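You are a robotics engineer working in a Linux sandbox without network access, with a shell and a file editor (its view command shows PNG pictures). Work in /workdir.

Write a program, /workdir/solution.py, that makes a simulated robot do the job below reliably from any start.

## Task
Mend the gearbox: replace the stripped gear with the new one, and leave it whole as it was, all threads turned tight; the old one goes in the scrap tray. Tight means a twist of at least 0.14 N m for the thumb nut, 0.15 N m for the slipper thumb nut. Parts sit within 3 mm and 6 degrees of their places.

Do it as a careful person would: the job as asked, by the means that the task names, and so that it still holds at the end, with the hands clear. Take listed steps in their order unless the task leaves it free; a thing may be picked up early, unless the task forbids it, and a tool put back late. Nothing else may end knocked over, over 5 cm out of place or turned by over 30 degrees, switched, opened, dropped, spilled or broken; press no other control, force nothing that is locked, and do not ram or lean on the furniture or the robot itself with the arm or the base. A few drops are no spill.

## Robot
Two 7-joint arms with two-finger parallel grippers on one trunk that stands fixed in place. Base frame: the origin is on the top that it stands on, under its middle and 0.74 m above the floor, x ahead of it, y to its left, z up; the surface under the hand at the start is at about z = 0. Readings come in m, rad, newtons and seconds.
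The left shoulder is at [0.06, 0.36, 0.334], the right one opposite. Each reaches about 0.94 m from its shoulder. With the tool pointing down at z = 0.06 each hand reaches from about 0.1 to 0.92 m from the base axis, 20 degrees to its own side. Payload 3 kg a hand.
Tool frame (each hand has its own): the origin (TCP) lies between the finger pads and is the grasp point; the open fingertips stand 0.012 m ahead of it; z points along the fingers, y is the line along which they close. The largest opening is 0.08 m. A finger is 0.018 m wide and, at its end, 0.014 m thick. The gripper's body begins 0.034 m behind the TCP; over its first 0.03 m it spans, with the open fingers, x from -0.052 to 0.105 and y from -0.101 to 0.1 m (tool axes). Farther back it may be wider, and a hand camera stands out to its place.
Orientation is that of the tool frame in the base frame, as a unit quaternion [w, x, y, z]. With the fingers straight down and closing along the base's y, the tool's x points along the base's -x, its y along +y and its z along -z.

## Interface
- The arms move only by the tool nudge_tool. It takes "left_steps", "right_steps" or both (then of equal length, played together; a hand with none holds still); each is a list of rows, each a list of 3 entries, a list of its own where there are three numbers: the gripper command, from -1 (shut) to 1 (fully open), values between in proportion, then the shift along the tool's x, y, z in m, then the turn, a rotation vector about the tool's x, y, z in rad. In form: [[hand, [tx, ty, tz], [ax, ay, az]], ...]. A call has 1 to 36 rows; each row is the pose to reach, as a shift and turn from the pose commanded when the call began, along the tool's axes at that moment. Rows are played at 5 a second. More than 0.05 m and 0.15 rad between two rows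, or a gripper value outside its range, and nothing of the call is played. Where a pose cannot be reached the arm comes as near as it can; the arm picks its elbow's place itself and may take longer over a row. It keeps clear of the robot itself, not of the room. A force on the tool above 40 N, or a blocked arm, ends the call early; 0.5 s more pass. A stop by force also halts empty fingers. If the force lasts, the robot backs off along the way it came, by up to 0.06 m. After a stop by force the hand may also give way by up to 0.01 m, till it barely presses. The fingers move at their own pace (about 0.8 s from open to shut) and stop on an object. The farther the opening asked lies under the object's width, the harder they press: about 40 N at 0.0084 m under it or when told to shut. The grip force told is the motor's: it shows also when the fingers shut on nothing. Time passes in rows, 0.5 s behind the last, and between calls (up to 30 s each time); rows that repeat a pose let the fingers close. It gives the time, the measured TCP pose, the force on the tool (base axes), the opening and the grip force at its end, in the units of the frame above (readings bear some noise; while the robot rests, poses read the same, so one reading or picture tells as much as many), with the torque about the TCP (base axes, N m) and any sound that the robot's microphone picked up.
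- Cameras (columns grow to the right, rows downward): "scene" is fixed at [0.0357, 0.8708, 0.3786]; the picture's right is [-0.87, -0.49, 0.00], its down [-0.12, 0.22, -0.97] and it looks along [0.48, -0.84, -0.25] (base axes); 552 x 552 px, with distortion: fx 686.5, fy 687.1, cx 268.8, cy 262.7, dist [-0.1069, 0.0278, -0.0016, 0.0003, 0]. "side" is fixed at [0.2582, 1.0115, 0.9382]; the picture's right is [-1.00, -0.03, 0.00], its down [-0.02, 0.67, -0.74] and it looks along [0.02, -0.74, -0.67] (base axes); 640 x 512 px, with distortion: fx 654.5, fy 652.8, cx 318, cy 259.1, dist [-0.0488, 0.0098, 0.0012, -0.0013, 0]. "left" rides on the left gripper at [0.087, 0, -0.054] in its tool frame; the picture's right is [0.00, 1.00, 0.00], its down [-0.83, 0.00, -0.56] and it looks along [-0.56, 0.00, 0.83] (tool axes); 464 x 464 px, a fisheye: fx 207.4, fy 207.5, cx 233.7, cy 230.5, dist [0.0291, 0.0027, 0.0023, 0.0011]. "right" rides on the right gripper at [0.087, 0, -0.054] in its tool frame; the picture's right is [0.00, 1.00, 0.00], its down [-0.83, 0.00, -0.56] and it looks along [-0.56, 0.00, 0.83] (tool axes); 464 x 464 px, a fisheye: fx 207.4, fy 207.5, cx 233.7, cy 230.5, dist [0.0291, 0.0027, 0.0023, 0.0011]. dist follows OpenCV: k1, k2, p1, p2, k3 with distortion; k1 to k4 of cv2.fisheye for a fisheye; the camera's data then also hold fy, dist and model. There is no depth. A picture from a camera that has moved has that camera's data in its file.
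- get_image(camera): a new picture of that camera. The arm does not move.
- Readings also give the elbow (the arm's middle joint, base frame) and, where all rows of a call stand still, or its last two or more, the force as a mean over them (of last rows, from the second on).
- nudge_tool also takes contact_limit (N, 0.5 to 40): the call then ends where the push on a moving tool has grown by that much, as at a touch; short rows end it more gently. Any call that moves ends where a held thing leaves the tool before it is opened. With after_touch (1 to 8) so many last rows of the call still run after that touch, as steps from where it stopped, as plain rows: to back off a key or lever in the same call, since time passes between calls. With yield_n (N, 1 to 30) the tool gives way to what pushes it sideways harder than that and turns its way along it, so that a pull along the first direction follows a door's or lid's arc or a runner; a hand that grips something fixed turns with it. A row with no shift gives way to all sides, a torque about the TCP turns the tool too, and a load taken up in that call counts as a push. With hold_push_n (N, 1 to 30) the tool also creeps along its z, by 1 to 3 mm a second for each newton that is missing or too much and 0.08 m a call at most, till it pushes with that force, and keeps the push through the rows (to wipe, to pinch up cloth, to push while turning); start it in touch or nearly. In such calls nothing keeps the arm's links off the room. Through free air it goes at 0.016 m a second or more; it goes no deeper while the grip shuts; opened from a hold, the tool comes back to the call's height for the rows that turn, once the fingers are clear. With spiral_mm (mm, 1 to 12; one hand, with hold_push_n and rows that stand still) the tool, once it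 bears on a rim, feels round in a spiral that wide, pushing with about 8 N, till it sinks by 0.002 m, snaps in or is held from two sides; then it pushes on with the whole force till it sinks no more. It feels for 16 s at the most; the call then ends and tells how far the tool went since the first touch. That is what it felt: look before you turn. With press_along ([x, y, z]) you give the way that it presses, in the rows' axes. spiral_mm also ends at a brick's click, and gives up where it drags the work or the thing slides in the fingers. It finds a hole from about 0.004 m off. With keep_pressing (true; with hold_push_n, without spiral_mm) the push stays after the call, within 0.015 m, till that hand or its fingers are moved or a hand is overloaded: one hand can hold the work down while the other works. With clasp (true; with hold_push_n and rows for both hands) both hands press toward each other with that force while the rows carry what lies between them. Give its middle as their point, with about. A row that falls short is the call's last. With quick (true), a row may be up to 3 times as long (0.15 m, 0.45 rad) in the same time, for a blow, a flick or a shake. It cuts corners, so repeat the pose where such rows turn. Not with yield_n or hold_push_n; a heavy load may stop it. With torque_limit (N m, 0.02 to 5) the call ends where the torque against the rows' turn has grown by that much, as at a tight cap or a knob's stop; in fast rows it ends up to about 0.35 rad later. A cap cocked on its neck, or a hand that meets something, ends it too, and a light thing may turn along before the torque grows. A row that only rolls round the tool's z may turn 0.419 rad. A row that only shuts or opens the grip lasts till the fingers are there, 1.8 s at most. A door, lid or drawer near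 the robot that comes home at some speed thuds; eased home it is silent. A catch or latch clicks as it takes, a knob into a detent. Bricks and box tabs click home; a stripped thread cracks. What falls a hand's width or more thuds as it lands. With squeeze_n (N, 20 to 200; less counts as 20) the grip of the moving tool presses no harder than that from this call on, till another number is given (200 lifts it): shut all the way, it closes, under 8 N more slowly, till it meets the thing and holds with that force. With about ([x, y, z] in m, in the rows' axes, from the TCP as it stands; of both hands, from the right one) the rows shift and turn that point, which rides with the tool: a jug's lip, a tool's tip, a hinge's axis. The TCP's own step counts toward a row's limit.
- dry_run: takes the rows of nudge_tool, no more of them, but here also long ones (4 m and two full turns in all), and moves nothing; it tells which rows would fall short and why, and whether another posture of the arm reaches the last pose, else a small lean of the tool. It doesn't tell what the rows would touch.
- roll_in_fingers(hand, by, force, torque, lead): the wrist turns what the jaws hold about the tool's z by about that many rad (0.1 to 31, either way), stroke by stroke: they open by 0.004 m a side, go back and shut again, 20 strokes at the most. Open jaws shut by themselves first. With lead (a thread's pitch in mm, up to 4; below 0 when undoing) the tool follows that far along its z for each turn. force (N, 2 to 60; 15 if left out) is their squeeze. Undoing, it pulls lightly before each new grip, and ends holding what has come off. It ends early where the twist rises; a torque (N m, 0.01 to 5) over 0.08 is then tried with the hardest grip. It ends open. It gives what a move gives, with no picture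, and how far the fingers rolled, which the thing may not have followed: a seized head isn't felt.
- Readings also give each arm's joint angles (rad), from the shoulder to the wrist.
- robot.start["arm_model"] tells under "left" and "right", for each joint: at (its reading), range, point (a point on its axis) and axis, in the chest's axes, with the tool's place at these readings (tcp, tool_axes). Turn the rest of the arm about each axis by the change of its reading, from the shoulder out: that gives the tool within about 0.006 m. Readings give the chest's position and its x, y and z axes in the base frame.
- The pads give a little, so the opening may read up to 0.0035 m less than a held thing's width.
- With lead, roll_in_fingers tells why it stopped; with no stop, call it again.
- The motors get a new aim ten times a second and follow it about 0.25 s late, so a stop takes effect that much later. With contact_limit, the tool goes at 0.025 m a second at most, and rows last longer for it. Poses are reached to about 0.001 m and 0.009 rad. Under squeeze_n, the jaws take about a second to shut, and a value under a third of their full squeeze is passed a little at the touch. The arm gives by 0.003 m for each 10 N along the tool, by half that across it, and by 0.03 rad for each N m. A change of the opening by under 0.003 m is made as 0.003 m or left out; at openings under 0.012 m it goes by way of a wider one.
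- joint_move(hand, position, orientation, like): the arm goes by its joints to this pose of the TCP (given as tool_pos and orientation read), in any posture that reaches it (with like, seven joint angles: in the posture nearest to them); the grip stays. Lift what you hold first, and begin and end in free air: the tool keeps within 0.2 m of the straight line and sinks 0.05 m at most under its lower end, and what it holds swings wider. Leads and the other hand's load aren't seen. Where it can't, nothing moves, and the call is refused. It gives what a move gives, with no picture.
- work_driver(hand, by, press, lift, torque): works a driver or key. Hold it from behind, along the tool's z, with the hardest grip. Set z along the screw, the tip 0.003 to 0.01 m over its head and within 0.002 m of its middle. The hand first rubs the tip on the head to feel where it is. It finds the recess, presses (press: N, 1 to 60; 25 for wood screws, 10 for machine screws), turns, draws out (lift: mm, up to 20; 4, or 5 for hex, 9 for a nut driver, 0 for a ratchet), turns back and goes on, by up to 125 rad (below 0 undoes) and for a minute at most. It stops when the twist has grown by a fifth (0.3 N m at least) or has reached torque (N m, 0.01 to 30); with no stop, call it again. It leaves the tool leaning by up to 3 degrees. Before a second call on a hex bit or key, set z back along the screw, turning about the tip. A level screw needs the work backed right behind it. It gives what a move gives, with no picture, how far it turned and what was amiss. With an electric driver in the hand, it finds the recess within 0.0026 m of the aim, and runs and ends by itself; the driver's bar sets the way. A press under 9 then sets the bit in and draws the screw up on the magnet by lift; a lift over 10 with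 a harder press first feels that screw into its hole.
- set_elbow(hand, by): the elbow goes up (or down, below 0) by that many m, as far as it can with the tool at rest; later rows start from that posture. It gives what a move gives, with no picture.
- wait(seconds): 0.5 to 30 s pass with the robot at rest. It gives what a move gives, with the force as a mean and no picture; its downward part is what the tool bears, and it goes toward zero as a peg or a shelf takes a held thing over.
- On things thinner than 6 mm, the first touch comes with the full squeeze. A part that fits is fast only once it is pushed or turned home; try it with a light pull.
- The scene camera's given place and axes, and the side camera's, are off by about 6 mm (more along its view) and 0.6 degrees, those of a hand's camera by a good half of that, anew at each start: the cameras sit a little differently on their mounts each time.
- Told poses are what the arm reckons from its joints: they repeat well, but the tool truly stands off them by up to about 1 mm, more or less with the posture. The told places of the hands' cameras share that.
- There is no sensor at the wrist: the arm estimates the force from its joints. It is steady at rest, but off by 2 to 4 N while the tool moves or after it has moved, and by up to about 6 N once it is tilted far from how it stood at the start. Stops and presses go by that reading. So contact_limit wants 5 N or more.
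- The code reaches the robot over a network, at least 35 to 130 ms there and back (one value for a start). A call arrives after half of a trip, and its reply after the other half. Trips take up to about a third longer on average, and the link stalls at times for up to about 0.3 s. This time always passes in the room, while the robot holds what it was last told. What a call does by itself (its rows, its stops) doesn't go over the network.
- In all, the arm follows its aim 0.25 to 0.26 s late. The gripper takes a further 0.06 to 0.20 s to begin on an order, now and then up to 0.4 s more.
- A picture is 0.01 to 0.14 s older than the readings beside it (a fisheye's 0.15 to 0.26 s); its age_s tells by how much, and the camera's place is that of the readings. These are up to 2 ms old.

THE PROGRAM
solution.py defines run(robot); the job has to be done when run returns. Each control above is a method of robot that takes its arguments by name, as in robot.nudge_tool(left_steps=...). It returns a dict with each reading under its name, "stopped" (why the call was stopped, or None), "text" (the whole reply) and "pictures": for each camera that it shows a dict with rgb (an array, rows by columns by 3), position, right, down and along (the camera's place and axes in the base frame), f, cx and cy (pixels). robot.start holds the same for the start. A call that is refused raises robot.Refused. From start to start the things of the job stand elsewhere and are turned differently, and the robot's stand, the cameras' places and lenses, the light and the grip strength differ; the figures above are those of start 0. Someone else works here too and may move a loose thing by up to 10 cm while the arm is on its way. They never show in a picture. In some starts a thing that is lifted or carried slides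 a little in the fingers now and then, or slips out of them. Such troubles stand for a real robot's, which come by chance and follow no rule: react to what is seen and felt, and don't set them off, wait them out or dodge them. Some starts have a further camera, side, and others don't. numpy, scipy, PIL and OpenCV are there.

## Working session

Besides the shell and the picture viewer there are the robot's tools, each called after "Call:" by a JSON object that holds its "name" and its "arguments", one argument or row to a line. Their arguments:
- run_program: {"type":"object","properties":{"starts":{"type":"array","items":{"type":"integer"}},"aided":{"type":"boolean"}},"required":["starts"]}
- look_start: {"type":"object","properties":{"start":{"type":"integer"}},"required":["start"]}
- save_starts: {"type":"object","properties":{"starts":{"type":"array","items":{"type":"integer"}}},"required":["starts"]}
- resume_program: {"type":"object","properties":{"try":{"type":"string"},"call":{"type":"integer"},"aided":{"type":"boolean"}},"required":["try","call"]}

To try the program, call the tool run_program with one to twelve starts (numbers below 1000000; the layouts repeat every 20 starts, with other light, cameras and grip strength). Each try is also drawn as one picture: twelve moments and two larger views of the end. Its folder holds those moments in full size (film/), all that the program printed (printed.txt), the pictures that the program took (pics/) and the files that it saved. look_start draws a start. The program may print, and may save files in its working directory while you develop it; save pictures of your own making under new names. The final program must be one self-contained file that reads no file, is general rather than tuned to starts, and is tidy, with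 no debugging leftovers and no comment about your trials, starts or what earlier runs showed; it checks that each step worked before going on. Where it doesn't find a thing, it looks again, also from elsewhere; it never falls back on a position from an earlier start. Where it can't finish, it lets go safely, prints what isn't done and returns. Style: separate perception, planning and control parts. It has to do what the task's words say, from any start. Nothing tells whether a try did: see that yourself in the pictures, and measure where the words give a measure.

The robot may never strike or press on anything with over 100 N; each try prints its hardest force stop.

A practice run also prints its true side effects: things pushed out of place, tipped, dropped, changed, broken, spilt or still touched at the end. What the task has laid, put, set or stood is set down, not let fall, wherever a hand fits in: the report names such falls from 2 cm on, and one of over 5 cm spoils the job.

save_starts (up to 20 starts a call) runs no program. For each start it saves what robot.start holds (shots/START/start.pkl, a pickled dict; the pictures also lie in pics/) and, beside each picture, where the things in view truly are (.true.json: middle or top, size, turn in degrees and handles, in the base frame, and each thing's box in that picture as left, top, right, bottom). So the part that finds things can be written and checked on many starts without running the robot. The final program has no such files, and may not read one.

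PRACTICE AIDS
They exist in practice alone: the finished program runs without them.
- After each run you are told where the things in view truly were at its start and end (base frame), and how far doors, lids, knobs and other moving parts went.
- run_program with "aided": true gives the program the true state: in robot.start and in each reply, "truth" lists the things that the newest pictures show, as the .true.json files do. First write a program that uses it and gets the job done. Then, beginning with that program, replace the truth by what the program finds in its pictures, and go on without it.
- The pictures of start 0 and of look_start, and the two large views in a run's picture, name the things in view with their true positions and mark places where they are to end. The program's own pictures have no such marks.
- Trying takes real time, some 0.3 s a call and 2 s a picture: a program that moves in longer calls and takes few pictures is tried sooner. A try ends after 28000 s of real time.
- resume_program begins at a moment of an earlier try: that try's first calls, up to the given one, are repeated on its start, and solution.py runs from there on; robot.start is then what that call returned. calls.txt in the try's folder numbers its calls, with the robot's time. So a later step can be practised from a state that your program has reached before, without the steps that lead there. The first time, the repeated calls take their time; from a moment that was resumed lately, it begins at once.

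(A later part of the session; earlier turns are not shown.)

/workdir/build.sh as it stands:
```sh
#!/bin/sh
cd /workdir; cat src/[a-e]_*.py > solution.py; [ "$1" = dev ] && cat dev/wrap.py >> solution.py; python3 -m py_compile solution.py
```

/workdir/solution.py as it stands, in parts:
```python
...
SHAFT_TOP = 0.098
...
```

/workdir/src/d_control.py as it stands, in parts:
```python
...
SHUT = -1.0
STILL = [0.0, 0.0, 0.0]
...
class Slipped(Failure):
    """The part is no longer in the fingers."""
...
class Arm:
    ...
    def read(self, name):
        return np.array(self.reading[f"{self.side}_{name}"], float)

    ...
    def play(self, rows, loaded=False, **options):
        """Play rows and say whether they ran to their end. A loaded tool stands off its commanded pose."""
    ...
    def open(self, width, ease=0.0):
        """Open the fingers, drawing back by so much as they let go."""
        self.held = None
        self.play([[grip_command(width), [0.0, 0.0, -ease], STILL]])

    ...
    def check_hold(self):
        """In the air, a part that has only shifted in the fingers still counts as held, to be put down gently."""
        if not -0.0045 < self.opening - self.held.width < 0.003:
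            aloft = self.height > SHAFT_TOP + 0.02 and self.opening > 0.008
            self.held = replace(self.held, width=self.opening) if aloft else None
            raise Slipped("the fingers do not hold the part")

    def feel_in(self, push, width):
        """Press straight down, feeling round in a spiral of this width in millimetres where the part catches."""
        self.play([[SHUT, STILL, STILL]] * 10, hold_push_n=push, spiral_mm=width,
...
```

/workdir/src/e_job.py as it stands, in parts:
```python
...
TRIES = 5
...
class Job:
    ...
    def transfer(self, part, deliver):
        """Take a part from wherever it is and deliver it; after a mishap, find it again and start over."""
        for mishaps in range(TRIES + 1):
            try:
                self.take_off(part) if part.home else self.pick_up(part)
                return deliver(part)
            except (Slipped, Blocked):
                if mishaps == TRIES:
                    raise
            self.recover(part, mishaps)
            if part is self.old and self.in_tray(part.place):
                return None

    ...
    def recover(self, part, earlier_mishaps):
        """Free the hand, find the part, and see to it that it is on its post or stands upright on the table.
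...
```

Call:
{"name": "run_program", "arguments": {
  "starts": [229,209,249,219],
  "aided": true
}}

```text
start 229: the program ran to its end; ended at 1017 s after 538 calls; force stops 0; side effects: none; picture: runs/039_start229/film.png
truly, at the start (base frame, m): differential gear middle [0.26, 0.194, 0.034], turned -90.0 degrees; new gear middle [0.204, 0.003, 0.009], turned 83.0 degrees; gear cover middle [0.26, 0.165, 0.037], turned -90.0 degrees; slipper spur gear middle [0.26, 0.131, 0.062], turned -90.0 degrees; pressure plate middle [0.26, 0.131, 0.071], turned -90.0 degrees; slipper spring middle [0.26, 0.131, 0.083], turned -90.0 degrees; thumb nut middle [0.26, 0.24, 0.055], turned -90.0 degrees; thumb nut middle [0.26, 0.09, 0.055], turned -90.0 degrees; slipper thumb nut middle [0.26, 0.131, 0.097], turned -90.0 degrees; scrap tray top [0.096, 0.164, 0.004], turned 64.0 degrees; gearbox leaflet middle [0.516, 0.19, 0.133], turned -86.0 degrees; orange t-shirt middle [0.551, 0.59, 0.039], its own corners (two of the hem, then the upper outer ends) [[0.631, 0.586, 0.006], [0.556, 0.567, 0.005], [0.534, 0.689, 0.005], [0.612, 0.517, 0.007]], the middle of its top edge [0.461, 0.643, 0.005], 17% lying open; laundry tub middle [0.56, 0.6, 0.045], turned -90.0 degrees
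truly, at the end (base frame, m): differential gear middle [0.26, 0.194, 0.034], turned -90.0 degrees; new gear middle [0.26, 0.154, 0.031], turned 73.0 degrees; gear cover middle [0.26, 0.165, 0.037], turned -90.0 degrees; slipper spur gear middle [0.26, 0.131, 0.062], turned -89.0 degrees; pressure plate middle [0.26, 0.131, 0.071], turned -177.0 degrees; slipper spring middle [0.259, 0.132, 0.083], turned -90.0 degrees; thumb nut middle [0.26, 0.24, 0.055], turned -21.0 degrees; thumb nut middle [0.26, 0.09, 0.055], turned -78.0 degrees; slipper thumb nut middle [0.26, 0.131, 0.097], turned 120.0 degrees; stripped gear middle [0.095, 0.165, 0.013], turned -46.0 degrees; scrap tray top [0.096, 0.164, 0.004], turned 64.0 degrees; scrap tray middle [0.096, 0.164, 0.011], turned 64.0 degrees; white lead middle [0.195, -0.194, 0.003]; gearbox leaflet middle [0.516, 0.19, 0.133], turned -86.0 degrees
The gearbox is mended and the stripped gear is in the scrap tray.

start 209: the program ran to its end; ended at 1043 s after 577 calls; force stops 0; side effects: none; picture: runs/039_start209/film.png
truly, at the start (base frame, m): differential gear middle [0.26, 0.194, 0.034], turned -90.0 degrees; new gear middle [0.204, 0.003, 0.009], turned 83.0 degrees; gear cover middle [0.26, 0.165, 0.037], turned -90.0 degrees; inner slipper plate middle [0.26, 0.131, 0.053], turned -90.0 degrees; slipper spur gear middle [0.26, 0.131, 0.062], turned -90.0 degrees; pressure plate middle [0.26, 0.131, 0.071], turned -90.0 degrees; slipper spring middle [0.26, 0.131, 0.083], turned -90.0 degrees; thumb nut middle [0.26, 0.24, 0.055], turned -90.0 degrees; thumb nut middle [0.26, 0.09, 0.055], turned -90.0 degrees; slipper thumb nut middle [0.26, 0.131, 0.097], turned -90.0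 degrees; scrap tray top [0.096, 0.164, 0.004], turned 64.0 degrees; orange t-shirt middle [0.551, 0.59, 0.039], its own corners (two of the hem, then the upper outer ends) [[0.631, 0.586, 0.006], [0.556, 0.567, 0.005], [0.534, 0.689, 0.005], [0.612, 0.517, 0.007]], the middle of its top edge [0.461, 0.643, 0.005], 17% lying open; gearbox leaflet middle [0.516, 0.19, 0.133], turned -86.0 degrees; laundry tub middle [0.56, 0.6, 0.045], turned -90.0 degrees
truly, at the end (base frame, m): differential gear middle [0.26, 0.194, 0.034], turned -90.0 degrees; new gear middle [0.26, 0.154, 0.031], turned 69.0 degrees; gear cover middle [0.26, 0.165, 0.037], turned -90.0 degrees; inner slipper plate middle [0.26, 0.131, 0.053], turned 170.0 degrees; slipper spur gear middle [0.26, 0.131, 0.062], turned -93.0 degrees; pressure plate middle [0.26, 0.131, 0.071], turned -103.0 degrees; slipper spring middle [0.261, 0.13, 0.083], turned -89.0 degrees; thumb nut middle [0.26, 0.24, 0.055], turned 169.0 degrees; thumb nut middle [0.26, 0.09, 0.055], turned -97.0 degrees; slipper thumb nut middle [0.26, 0.131, 0.097], turned -165.0 degrees; stripped gear middle [0.094, 0.166, 0.013], turned -45.0 degrees; scrap tray top [0.096, 0.164, 0.004], turned 64.0 degrees; scrap tray middle [0.096, 0.164, 0.011], turned 64.0 degrees; white lead middle [0.195, -0.194, 0.003]; gearbox leaflet middle [0.516, 0.19, 0.133], turned -86.0 degrees
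The gearbox is mended and the stripped gear is in the scrap tray.

start 249: the program ran to its end; ended at 1305 s after 733 calls; force stops 0; side effects: none; picture: runs/039_start249/film.png
truly, at the start (base frame, m): differential gear middle [0.26, 0.194, 0.034], turned -90.0 degrees; new gear middle [0.204, 0.003, 0.009], turned 83.0 degrees; gear cover middle [0.26, 0.165, 0.037], turned -90.0 degrees; inner slipper plate middle [0.26, 0.131, 0.053], turned -90.0 degrees; slipper spur gear middle [0.26, 0.131, 0.062], turned -90.0 degrees; pressure plate middle [0.26, 0.131, 0.071], turned -90.0 degrees; slipper spring middle [0.26, 0.131, 0.083], turned -90.0 degrees; thumb nut middle [0.26, 0.24, 0.055], turned -90.0 degrees; thumb nut middle [0.26, 0.09, 0.055], turned -90.0 degrees; slipper thumb nut middle [0.26, 0.131, 0.097], turned -90.0 degrees; scrap tray top [0.096, 0.164, 0.004], turned 64.0 degrees; gearbox leaflet middle [0.516, 0.19, 0.133], turned -86.0 degrees; orange t-shirt middle [0.551, 0.59, 0.039], its own corners (two of the hem, then the upper outer ends) [[0.631, 0.586, 0.006], [0.556, 0.567, 0.005], [0.534, 0.689, 0.005], [0.612, 0.517, 0.007]], the middle of its top edge [0.461, 0.643, 0.005], 17% lying open; laundry tub middle [0.56, 0.6, 0.045], turned -90.0 degrees; red lead middle [0.375, -0.194, 0.003]
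truly, at the end (base frame, m): differential gear middle [0.26, 0.194, 0.034], turned -90.0 degrees; new gear middle [0.26, 0.154, 0.031], turned -7.0 degrees; gear cover middle [0.26, 0.165, 0.037], turned -90.0 degrees; inner slipper plate middle [0.26, 0.131, 0.053], turned -47.0 degrees; slipper spur gear middle [0.26, 0.131, 0.062], turned -94.0 degrees; pressure plate middle [0.26, 0.131, 0.071], turned -90.0 degrees; slipper spring middle [0.261, 0.13, 0.083], turned -89.0 degrees; thumb nut middle [0.26, 0.24, 0.055], turned -30.0 degrees; thumb nut middle [0.26, 0.09, 0.055], turned -58.0 degrees; slipper thumb nut middle [0.26, 0.131, 0.097], turned 107.0 degrees; stripped gear middle [0.096, 0.163, 0.013], turned -25.0 degrees; scrap tray top [0.096, 0.164, 0.004], turned 64.0 degrees; scrap tray middle [0.096, 0.164, 0.011], turned 64.0 degrees; white lead middle [0.195, -0.194, 0.003]; gearbox leaflet middle [0.516, 0.19, 0.133], turned -86.0 degrees
The gearbox is mended and the stripped gear is in the scrap tray.

start 219: the program ran to its end; ended at 1024 s after 656 calls; force stops 0; side effects: none; picture: runs/039_start219/film.png
truly, at the start (base frame, m): differential gear middle [0.31, 0.194, 0.034], turned -90.0 degrees; new gear middle [0.33, -0.01, 0.009], turned 12.0 degrees; gear cover middle [0.31, 0.165, 0.037], turned -90.0 degrees; slipper spur gear middle [0.31, 0.131, 0.062], turned -90.0 degrees; pressure plate middle [0.31, 0.131, 0.071], turned -90.0 degrees; slipper spring middle [0.31, 0.131, 0.083], turned -90.0 degrees; thumb nut middle [0.31, 0.24, 0.055], turned -90.0 degrees; thumb nut middle [0.31, 0.09, 0.055], turned -90.0 degrees; slipper thumb nut middle [0.31, 0.131, 0.097], turned -90.0 degrees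; scrap tray top [0.145, 0.087, 0.004], turned -139.0 degrees; gearbox leaflet middle [0.567, 0.087, 0.133], turned -81.0 degrees; orange t-shirt middle [0.601, 0.59, 0.039], its own corners (two of the hem, then the upper outer ends) [[0.681, 0.586, 0.006], [0.606, 0.567, 0.005], [0.584, 0.689, 0.005], [0.662, 0.517, 0.007]], the middle of its top edge [0.511, 0.643, 0.005], 17% lying open; laundry tub middle [0.61, 0.6, 0.045], turned -90.0 degrees; red lead middle [0.425, -0.194, 0.003]; red plug middle [0.447, -0.27, 0.006], turned -179.0 degrees
truly, at the end (base frame, m): differential gear middle [0.31, 0.194, 0.034], turned -90.0 degrees; new gear middle [0.31, 0.154, 0.031], turned 58.0 degrees; gear cover middle [0.31, 0.165, 0.037], turned -90.0 degrees; slipper spur gear middle [0.31, 0.131, 0.062], turned -92.0 degrees; pressure plate middle [0.31, 0.131, 0.071], turned -74.0 degrees; slipper spring middle [0.31, 0.129, 0.083], turned -90.0 degrees; thumb nut middle [0.31, 0.24, 0.055], turned -97.0 degrees; thumb nut middle [0.31, 0.09, 0.055], turned -96.0 degrees; slipper thumb nut middle [0.31, 0.131, 0.097], turned -122.0 degrees; stripped gear middle [0.144, 0.087, 0.013], turned -29.0 degrees; scrap tray top [0.145, 0.087, 0.004], turned -139.0 degrees; scrap tray middle [0.145, 0.087, 0.011], turned -139.0 degrees; white lead middle [0.245, -0.194, 0.003]; black lead middle [0.335, -0.194, 0.003]; white plug middle [0.223, -0.268, 0.006], turned -137.0 degrees; white plug middle [0.267, -0.268, 0.006], turned -148.0 degrees
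The gearbox is mended and the stripped gear is in the scrap tray.
```

```bash
cd /workdir && for s in 229 209 249 219; do echo "=== $s"; grep -n '^!\|^LOC\|^> recover\|^> rescue\|^> turn_over' runs/039_start$s/log.txt | cut -c1-230; echo "dry fails: $(grep -c ' dry ' runs/039_start$s/log.txt)"; awk '/^> scrap/{f=1} /^> pick_up new/{f=0} f' runs/039_start$s/log.txt | cut -c1-200 | head -40; done
```

```text
=== 229
dry fails: 10
> scrap stripped gear t418 real550
  225 dry right hand would fall short: row 3, 4, 5, 6 (row 3: the arm would meet the robot's body; short by 0.093 m and 0.0 rad; a
  226 dry right hand would fall short: row 5, 6, 7, 8 (row 5: the arm would meet the robot's body; short by 0.093 m and 0.0 rad; a
  227 dry right hand would fall short: row 3, 4, 5, 6, 7 (row 3: the arm would meet the other arm; short by 0.007 m and 0.0 rad; n
  228 dry right hand would fall short: row 1, 2, 3, 4, 5 (row 1: the arm would meet the other arm; short by 0.011 m and 0.052 rad;
  229 dry right hand would fall short: row 3, 4, 5, 6 (row 3: the arm would meet the robot's body; short by 0.099 m and 0.0 rad; a
  230 dry right hand would fall short: row 5, 6, 7, 8 (row 5: the arm would meet the robot's body; short by 0.099 m and 0.0 rad; a
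  231 dry right hand would fall short: row 5, 6, 7, 8 (row 5: the arm would meet the robot's body; short by 0.09 m and 0.0 rad; an
  232 dry right hand would fall short: row 3, 4, 5, 6 (row 3: the arm would meet the robot's body; short by 0.09 m and 0.0 rad; an
  236 t422.7 r 9 (98.4,162.8,135.0) y135 F [0.4, 0.5, 1.3] Tz 0.02 j0.3 op 26.6 g 16.4   
  237 pic  INHAND stripped gear tool(-3.3,0.2,11.0) tilt 15 yaw -46.0
    sight (97.4,163.1,0.0) y154.6 L0.89 A1.00 T0.99 S1.00 ERR scrap tray (1.4,-0.9,0.0) tilt 0 yaw 64.0
= spot scrap tray True
> set_down stripped gear t423 real565
  238 t425.2 r 3 (97.5,163.4,57.0) y135 F [-1.0, 2.2, 2.2] Tz 0.19 j0.2 op 26.6 g 16.7   
  239 t427.3 r 7 (97.2,163.2,26.3) y135 F [-1.5, 1.9, 1.2] Tz 0.25 j0.2 op 26.6 g 16.4 c  
  240 t428.1 r 1 (97.2,163.1,27.3) y135 F [-1.5, 0.7, 1.1] Tz 0.16 j0.2 op 39.6 g 0.1   
  241 t429.5 r 4 (97.5,162.6,135.4) y135 F [-1.4, 0.2, -0.4] Tz -0.09 j0.3 op 39.6 g 0.0   
  242 pic 
    sight (97.5,163.4,0.0) y154.8 L0.78 A1.00 T1.00 S1.00 ERR scrap tray (1.5,-0.6,-0.0) tilt 0 yaw 64.0
= spot scrap tray True
    sight (97.3,163.3,7.5) y44.7 L0.89 A0.99 T0.00 S1.00 ERR stripped gear (2.3,-1.7,3.0) tilt 0 yaw -46.0
    sight (96.0,164.5,4.0) y-0.0 L0.90 A0.99 T0.00 S1.00 ERR stripped gear (1.0,-0.5,-0.5) tilt 0 yaw -46.0
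= shows_scrapped  True
=== 209
491:!  pick_up slipper thumb nut Slipped the fingers do not hold the part
492:> recover slipper thumb nut t842 real1181
495:!  set_aside slipper thumb nut Slipped the fingers do not hold the part
505:LOC slipper thumb nut at (309.7,20.6) calls 467 483 -> None truth {((0.29, 0.331, 0.007), 0)} cpu20
512:!  unscrew slipper thumb nut Slipped the fingers do not hold the part
513:!  take_off slipper thumb nut Slipped the fingers do not hold the part
514:> recover slipper thumb nut t883 real1235
525:LOC slipper thumb nut at (260.6,131.1) calls 490 506 -> ('(291.1,332.4,7.3)', 1) truth {((0.29, 0.331, 0.007), 0)} cpu19
534:LOC slipper thumb nut at (291.0,332.2) calls 506 522 -> ('(291.5,330.4,7.6)', 3) truth {((0.29, 0.331, 0.007), 0)} cpu10
dry fails: 2
> scrap stripped gear t421 real551
  228 dry right hand would fall short: row 1, 2, 3, 4, 5 (row 1: the arm would meet the other arm; short by 0.019 m and 0.087 rad;
  229 dry right hand would fall short: row 3, 4, 5, 6, 7 (row 3: the arm would meet the other arm; short by 0.015 m and 0.0 rad; n
  233 t424.3 r 9 (97.4,164.0,135.3) y134 F [0.7, -0.5, -1.8] Tz 0.13 j1.0 op 26.6 g 16.7   
  234 pic  INHAND stripped gear tool(-3.1,0.3,10.3) tilt 15 yaw -46.0
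    sight (97.4,163.1,0.0) y154.9 L0.88 A1.00 T0.97 S1.00 ERR scrap tray (1.4,-0.9,0.0) tilt 0 yaw 64.0
= spot scrap tray True
> set_down stripped gear t424 real558
  235 t426.2 r 3 (97.8,163.4,56.5) y134 F [0.3, -1.2, -0.6] Tz 0.02 j0.8 op 26.6 g 17.2   
  236 t428.0 r 6 (97.6,163.5,26.9) y134 F [1.1, -0.4, -1.2] Tz 0.05 j0.7 op 26.6 g 16.9 c  
  237 t428.8 r 1 (97.9,163.5,27.8) y135 F [0.6, -2.4, 0.4] Tz 0.14 j0.7 op 39.6 g 0.0   
  238 t430.2 r 4 (97.8,162.7,135.3) y135 F [0.6, -0.4, -0.1] Tz -0.05 j1.0 op 39.6 g 0.0   
  239 pic 
    sight (97.1,163.0,0.0) y154.9 L0.78 A1.00 T0.99 S1.00 ERR scrap tray (1.1,-1.0,-0.0) tilt 0 yaw 64.0
= spot scrap tray True
    sight (96.5,164.3,7.5) y44.7 L0.93 A0.98 T0.00 S1.00 ERR stripped gear (2.5,-1.7,3.0) tilt 0 yaw -45.0
    sight (95.3,165.6,4.0) y-0.0 L0.95 A0.98 T0.00 S1.00 ERR stripped gear (1.3,-0.4,-0.5) tilt 0 yaw -45.0
    sight (365.8,354.0,4.0) y-0.0 L0.00 A1.00 T0.00 S0.00
    sight (64.2,196.4,4.0) y-0.0 L0.00 A1.00 T0.00 S0.00
= shows_scrapped  True
=== 249
283:!  pick_up gear cover Slipped the fingers do not hold the part
284:> recover gear cover t486 real641
294:LOC gear cover at (314.3,6.6) calls 277 293 -> ('(321.8,10.0,11.3)', 0) truth {((0.321, 0.01, 0.011), 0)} cpu43
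324:!  pick_up thumb nut by the slipper Slipped the fingers do not hold the part
325:> recover thumb nut by the slipper t566 real769
338:LOC thumb nut by the slipper at (169.1,140.2) calls 322 340 -> ('(136.5,83.3,7.2)', 1) truth {((0.23, -0.06, 0.007), 0), ((0.136, 0.084, 0.007), 0)} cpu10
347:LOC thumb nut by the slipper at (136.4,83.2) calls 340 356 -> ('(135.9,83.5,7.1)', 1) truth {((0.23, -0.06, 0.007), 0), ((0.136, 0.084, 0.007), 0)} cpu10
425:!  fit thumb nut by the differential Slipped the fingers do not hold the part
426:> recover thumb nut by the differential t758 real1057
436:LOC thumb nut by the differential at (242.9,62.6) calls 429 445 -> ('(207.3,44.6,7.0)', 0) truth {((0.26, 0.09, 0.055), 0), ((0.207, 0.045, 0.007), 180)} cpu9
457:> turn_over thumb nut by the differential t805 real1128
483:!  screw_down thumb nut by the differential Blocked the thumb nut by the differential does not take the thread
484:!  fit thumb nut by the differential Blocked the thumb nut by the differential does not take the thread
485:> recover thumb nut by the differential t857 real1197
496:LOC thumb nut by the differential at (350.0,30.0) calls 494 512 -> ('(350.3,29.8,7.2)', 1) truth {((0.35, 0.03, 0.007), 0), ((0.26, 0.09, 0.055), 0)} cpu9
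567:!  fit inner slipper plate Blocked the inner slipper plate does not go home
568:> recover inner slipper plate t1031 real1454
586:LOC inner slipper plate at (200.0,10.0) calls 587 603 -> ('(200.0,10.8,5.5)', 3) truth {((0.2, 0.011, 0.005), 0)} cpu24
dry fails: 6
> scrap stripped gear t421 real550
  230 dry right hand would fall short: row 3, 4, 5, 6, 7 (row 3: the arm would meet the other arm; short by 0.012 m and 0.0 rad; n
  231 dry right hand would fall short: row 1, 2, 3, 4, 5 (row 1: the arm would meet the other arm; short by 0.016 m and 0.07 rad; 
  232 dry right hand would fall short: row 3, 4, 5, 6 (row 3: the arm would meet the robot's body; short by 0.091 m and 0.0 rad; a
  233 dry right hand would fall short: row 5, 6, 7, 8 (row 5: the arm would meet the robot's body; short by 0.091 m and 0.0 rad; a
  237 t425.6 r 11 (98.9,162.5,135.6) y155 F [-1.2, -2.1, -0.2] Tz -0.09 j1.1 op 26.3 g 19.8   
  238 pic  INHAND stripped gear tool(-3.3,-0.1,11.6) tilt 15 yaw -26.0
    sight (97.4,163.1,0.0) y154.6 L0.90 A1.00 T0.99 S1.00 ERR scrap tray (1.4,-0.9,-0.0) tilt 0 yaw 64.0
= spot scrap tray True
> set_down stripped gear t426 real561
  239 t427.7 r 3 (97.3,163.1,56.7) y155 F [-1.6, -3.1, 0.7] Tz 0.02 j0.9 op 26.3 g 20.3   
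  240 t429.6 r 6 (97.4,163.3,27.3) y155 F [-0.1, -3.2, 0.0] Tz -0.05 j0.8 op 26.3 g 19.7 c  
  241 t430.9 r 1 (97.1,163.1,28.3) y155 F [-0.8, -3.1, -0.8] Tz -0.02 j0.8 op 40.3 g 0.1   
  242 t432.3 r 4 (96.7,162.9,135.2) y155 F [-0.9, -2.9, -0.3] Tz -0.04 j1.1 op 40.3 g 0.0   
  243 pic 
    sight (98.5,162.8,0.0) y154.1 L0.80 A1.00 T0.98 S1.00 ERR scrap tray (2.5,-1.2,-0.0) tilt 0 yaw 64.0
= spot scrap tray True
    sight (99.6,162.3,7.5) y64.9 L0.92 A0.99 T0.00 S1.00 ERR stripped gear (3.6,-0.7,3.0) tilt 0 yaw -25.0
    sight (98.1,163.1,4.0) y-0.0 L0.94 A0.99 T0.00 S1.00 ERR stripped gear (2.1,0.1,-0.5) tilt 0 yaw -25.0
= shows_scrapped  True
=== 219
584:!  pick_up slipper thumb nut Slipped the fingers do not hold the part
585:> recover slipper thumb nut t866 real1287
596:LOC slipper thumb nut at (259.9,0.5) calls 565 581 -> ('(288.5,-81.7,7.7)', 3) truth {((0.289, -0.081, 0.007), 0)} cpu11
605:LOC slipper thumb nut at (288.2,-81.5) calls 581 597 -> ('(288.1,-81.6,7.4)', 2) truth {((0.289, -0.081, 0.007), 0)} cpu9
dry fails: 80
> scrap stripped gear t444 real653
  308 t446.0 r 4 (270.1,120.9,135.4) y90 F [0.5, -1.4, -2.2] Tz -0.05 j0.1 op 26.4 g 18.9   
  309 t448.6 r 10 (269.8,120.4,134.9) y150 F [0.8, -1.1, -2.4] Tz 0.13 j0.2 op 26.4 g 19.2   
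  310 t450.5 r 6 (145.8,85.0,135.2) y151 F [-0.6, -0.7, -2.4] Tz 0.01 j0.3 op 26.4 g 19.0   
  311 pic  INHAND stripped gear tool(-0.3,-1.0,11.2) tilt 0 yaw -29.0
    sight (144.2,85.9,0.0) y131.0 L0.97 A1.00 T0.92 S0.99 ERR scrap tray (-0.8,-1.1,0.0) tilt 0 yaw -139.0
= spot scrap tray True
> set_down stripped gear t450 real663
  312 t452.5 r 3 (143.9,86.3,53.7) y151 F [-1.4, -4.4, -2.2] Tz 0.09 j0.2 op 26.4 g 19.0   
  313 t454.5 r 7 (144.4,86.0,23.6) y151 F [-0.4, -0.3, -1.7] Tz 0.1 j0.1 op 26.4 g 18.7 c  
  314 t455.3 r 1 (144.6,85.8,24.5) y151 F [0.8, 0.3, 0.0] Tz 0.07 j0.1 op 39.6 g 0.0   
  315 t456.7 r 4 (143.6,84.9,134.8) y151 F [0.3, -1.7, -1.6] Tz 0.24 j0.3 op 39.6 g 0.1   
  316 pic 
    sight (144.7,85.9,0.0) y130.8 L0.90 A1.00 T1.00 S1.00 ERR scrap tray (-0.3,-1.1,0.0) tilt 0 yaw -139.0
= spot scrap tray True
    sight (144.9,85.7,4.0) y60.7 L0.98 A1.00 T0.00 S1.00 ERR stripped gear (0.9,-1.3,-0.5) tilt 0 yaw -29.0
    sight (144.9,85.7,4.0) y-0.0 L0.98 A1.00 T0.00 S1.00 ERR stripped gear (0.9,-1.3,-0.5) tilt 0 yaw -29.0
= shows_scrapped  True
```

```bash
cd /workdir && sed -n 482,500p runs/039_start209/log.txt | cut -c1-190; echo ------; sed -n 545,575p runs/039_start249/log.txt | cut -c1-260; echo -----; grep -n -B1 ' dry ' runs/039_start219/log.txt | grep -v '^--' | cut -c1-170 | awk 'NR<12 || !/ dry /' | head -60
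```

```text
  456 t833.6 r 4 (289.5,329.8,135.1) y105 F [0.5, 0.7, 0.6] Tz 0.24 j0.7 op 40.0 g 0.1 q  
  457 t835.0 r 4 (290.5,330.4,100.1) y105 F [1.4, 1.3, -0.1] Tz 0.16 j0.7 op 40.0 g 0.0   
  458 pic 
    sight (290.7,330.4,0.0) y150.0 L0.87 A1.00 T0.91 S1.00 ERR slipper thumb nut (0.7,0.4,0.0) tilt 0 yaw -7.0
= spot slipper thumb nut True
  459 t836.6 r 2 (291.4,330.8,35.3) y105 F [0.1, -0.1, 0.1] Tz 0.15 j0.7 op 40.0 g 0.1   
  460 t838.2 r 5 (290.9,330.2,14.8) y105 F [1.0, -1.2, 0.6] Tz 0.15 j0.6 op 40.0 g 0.0 c  
  461 t840.2 r 1 (291.0,330.3,15.1) y105 F [1.1, -0.5, 1.0] Tz 0.19 j0.6 op 23.3 g 17.1 s  
  462 t842.1 r 4 (290.7,331.4,134.9) y105 F [2.4, 1.0, -0.3] Tz 0.16 j0.8 op 11.5 g 0.1  STOP row 4 : the held thing left the tool {'heard': 'thud'}
!  pick_up slipper thumb nut Slipped the fingers do not hold the part
> recover slipper thumb nut t842 real1181
> set_aside slipper thumb nut t842 real1181
  466 t845.6 r 11 (309.8,20.6,134.9) y120 F [1.3, 0.7, 0.8] Tz 0.19 j1.2 op 0.0 g 2.8   
!  set_aside slipper thumb nut Slipped the fingers do not hold the part
  467 t846.9 r 1 (309.7,20.6,135.8) y120 F [0.8, 0.5, -0.2] Tz 0.12 j1.2 op 11.8 g 0.0   
  470 t849.7 r 9 (309.8,19.8,135.8) y0 F [0.8, 0.5, 0.4] Tz 0.04 j0.8 op 79.5 g 0.0 q  
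  471 pic 
  474 t852.3 r 7 (310.0,20.7,135.2) y85 F [2.3, 0.3, 0.3] Tz 0.19 j1.1 op 79.5 g 0.2 q  
  475 pic 
------
= shows_home thumb nut by the differential True
> pick_up inner slipper plate t984 real1383
  560 t986.8 r 3 (269.0,119.9,134.9) y-115 F [-1.0, -2.2, 0.0] Tz -0.03 j1.2 op 56.0 g 0.0 q  
  561 t987.8 r 2 (270.1,119.5,136.1) y-135 F [-1.8, -2.6, 1.1] Tz 0.1 j1.1 op 56.0 g 0.0 q  
  562 t989.6 r 6 (439.8,-140.2,135.1) y-135 F [-0.9, -1.8, -0.7] Tz 0.06 j1.4 op 56.0 g 0.0 q  
  563 t991.1 r 4 (439.6,-139.8,100.3) y-135 F [-2.1, -2.8, -0.7] Tz 0.04 j1.1 op 56.0 g 0.1   
  564 pic 
    sight (439.9,-139.6,0.0) y-30.0 L0.72 A0.99 T0.93 S1.00 ERR inner slipper plate (-0.1,-0.6,0.0) tilt 0 yaw -120.0
= spot inner slipper plate True
  565 t993.3 r 2 (440.3,-139.1,33.3) y-135 F [-1.6, -2.2, 0.2] Tz 0.08 j0.8 op 56.0 g 0.1   
  566 t994.7 r 4 (440.3,-139.7,17.0) y-135 F [-2.1, -2.8, -0.9] Tz 0.09 j0.8 op 56.0 g 0.1 c  
  567 t997.5 r 1 (440.3,-139.7,17.0) y-135 F [-1.2, -3.0, -1.0] Tz 0.1 j0.8 op 38.2 g 20.3 s  
  568 t999.1 r 4 (439.7,-139.7,134.8) y-135 F [-2.2, -0.6, 0.3] Tz -0.09 j1.3 op 38.2 g 20.9   
> fit inner slipper plate t999 real1398
  570 t1002.5 r 9 (270.6,118.5,135.9) y-135 F [-2.3, -2.8, -0.8] Tz -0.09 j1.1 op 38.2 g 20.5   
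  571 t1006.7 r 18 (270.0,119.3,134.9) y90 F [-1.3, -1.2, 0.6] Tz 0.02 j0.8 op 38.2 g 20.4   
  572 t1007.5 r 1 (260.4,130.2,134.7) y90 F [-0.6, -3.3, 0.4] Tz 0.05 j0.8 op 38.2 g 20.3   
  573 t1008.4 r 1 (261.1,130.7,123.0) y90 F [-0.5, -2.1, 1.0] Tz 0.12 j0.8 op 38.2 g 20.6   
  574 t1009.7 r 1 (261.4,130.5,122.6) y90 F [-0.1, -2.5, 1.0] Tz 0.12 j0.8 op 37.9 g 32.7 s  
  575 t1019.4 r 10 (260.7,130.2,69.2) y90 F [-0.2, -1.5, 0.8] Tz 0.1 j0.7 op 37.5 g 31.1 hsp STOP row 10 : it sank and bears again, or is held from two sides {'the right tool went since the first touch': [-0.0002, -0.0008, 0.0]}
  576 t1024.4 r 10 (260.8,131.0,69.4) y90 F [-3.1, -3.9, 3.0] Tz 0.08 j0.7 op 37.5 g 31.2 hsp STOP row 10 : it sank and bears again, or is held from two sides {'the right tool went since the first touch': [0.0003, 0.0007, 0.0001]}
  577 t1030.8 r 10 (260.8,130.0,69.4) y91 F [-1.7, -1.6, 2.1] Tz 0.05 j0.7 op 37.5 g 31.0 hsp STOP row 10 : it sank and bears again, or is held from two sides {'the right tool went since the first touch': [-0.0001, -0.0009, 0.0]}
!  fit inner slipper plate Blocked the inner slipper plate does not go home
> recover inner slipper plate t1031 real1454
> set_aside inner slipper plate t1031 real1454
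  580 t1032.8 r 2 (260.3,130.0,134.5) y91 F [-2.7, -2.8, 0.7] Tz 0.01 j0.8 op 37.5 g 30.8   
  582 t1034.8 r 6 (200.3,9.5,135.3) y90 F [-1.8, -2.7, 1.8] Tz 0.1 j1.0 op 37.5 g 31.0   
  583 pic  INHAND inner slipper plate tool(-0.5,0.3,16.3) tilt 1 yaw 105.0
> set_down inner slipper plate t1035 real1463
  584 t1036.5 r 3 (199.5,10.4,47.1) y90 F [-0.7, -3.0, 1.7] Tz 0.11 j0.7 op 37.5 g 30.8   
  585 t1038.8 r 7 (200.0,10.4,21.3) y90 F [-0.1, -2.8, 1.2] Tz 0.02 j0.6 op 37.7 g 31.5 c STOP row 7 : the force on the tool changed by as much as was asked 
-----
117-> set_aside spur gear t193 real281
118:  129 dry right hand would fall short: row 1, 2, 3, 4, 5 (row 1: the arm is stretched; short by 0.027 m and 0.0 rad; no clear post
119:  130 dry right hand would fall short: row 3, 4, 5, 6, 7 (row 3: the arm is stretched; short by 0.027 m and 0.0 rad; no clear post
134-> set_aside inner slipper plate t213 real308
135:  147 dry right hand would fall short: row 1, 2, 3, 4, 5 (row 1: the arm is stretched; short by 0.069 m and 0.0 rad; no clear post
136:  148 dry right hand would fall short: row 3, 4, 5, 6, 7 (row 3: the arm is stretched; short by 0.069 m and 0.0 rad; no clear post
137:  149 dry right hand would fall short: row 1, 2, 3, 4, 5 (row 1: the arm is stretched; short by 0.079 m and 0.14 rad; no clear pos
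138:  150 dry right hand would fall short: row 3, 4, 5, 6, 7 (row 3: the arm is stretched; short by 0.079 m and 0.0 rad; no clear post
139:  151 dry right hand would fall short: row 1, 2, 3, 4, 5 (row 1: the arm is stretched; short by 0.067 m and 0.122 rad; no clear po
140:  152 dry right hand would fall short: row 3, 4, 5, 6, 7 (row 3: the arm is stretched; short by 0.061 m and 0.0 rad; no clear post
141:  153 dry right hand would fall short: row 2, 3, 4, 5, 6 (row 2: the arm is stretched; short by 0.036 m and 0.122 rad; no clear po
173-> set_aside thumb nut by the differential t289 real421
256-> set_aside thumb nut by the slipper t399 real586
279-> set_aside gear cover t424 real624
418-> pick_up thumb nut by the differential t644 real953
```

```bash
cd /workdir && python3 - <<'E'
p='src/d_control.py'; s=open(p).read()
s=s.replace('''        if not -0.0045 < self.opening - self.held.width < 0.003:
            aloft = self.height > SHAFT_TOP + 0.02 and self.opening > 0.008
            self.held = replace(self.held, width=self.opening) if aloft else None
            raise Slipped("the fingers do not hold the part")
''','''        if not -0.0045 < self.opening - self.held.width < 0.003:
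            self.play([[SHUT, STILL, STILL]] * 5, loaded=True)      # the fingers may still be closing
            empty = self.opening < 0.008
            aloft = self.height > SHAFT_TOP + 0.02
            self.held = replace(self.held, width=self.opening) if aloft and not empty else None
            raise Slipped("the fingers are empty" if empty else "the part sits askew in the fingers")
''')
open(p,'w').write(s)
p='src/e_job.py'; s=open(p).read()
s=s.replace('''            except (Slipped, Blocked):
                if mishaps == TRIES:
                    raise
            self.recover(part, mishaps)
''','''            except (Slipped, Blocked) as mishap:
                if mishaps == TRIES:
                    raise
                print(f"Starting over with the {part.name}: {mishap}.")
            self.recover(part, mishaps)
''')
open(p,'w').write(s)
E
./build.sh; python3 dev/lint.py; grep -n -A8 'def check_hold' solution.py; mkdir -p keep/src_040 && cp src/* keep/src_040/ && cp solution.py keep/solution_040.py
```

```text
unused def run 1767
long lines >120: 0 max 120
1268:    def check_hold(self):
1269-        """In the air, a part that has only shifted in the fingers still counts as held, to be put down gently."""
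1270-        if not -0.0045 < self.opening - self.held.width < 0.003:
1271-            self.play([[SHUT, STILL, STILL]] * 5, loaded=True)      # the fingers may still be closing
1272-            empty = self.opening < 0.008
1273-            aloft = self.height > SHAFT_TOP + 0.02
1274-            self.held = replace(self.held, width=self.opening) if aloft and not empty else None
1275-            raise Slipped("the fingers are empty" if empty else "the part sits askew in the fingers")
1276-
```

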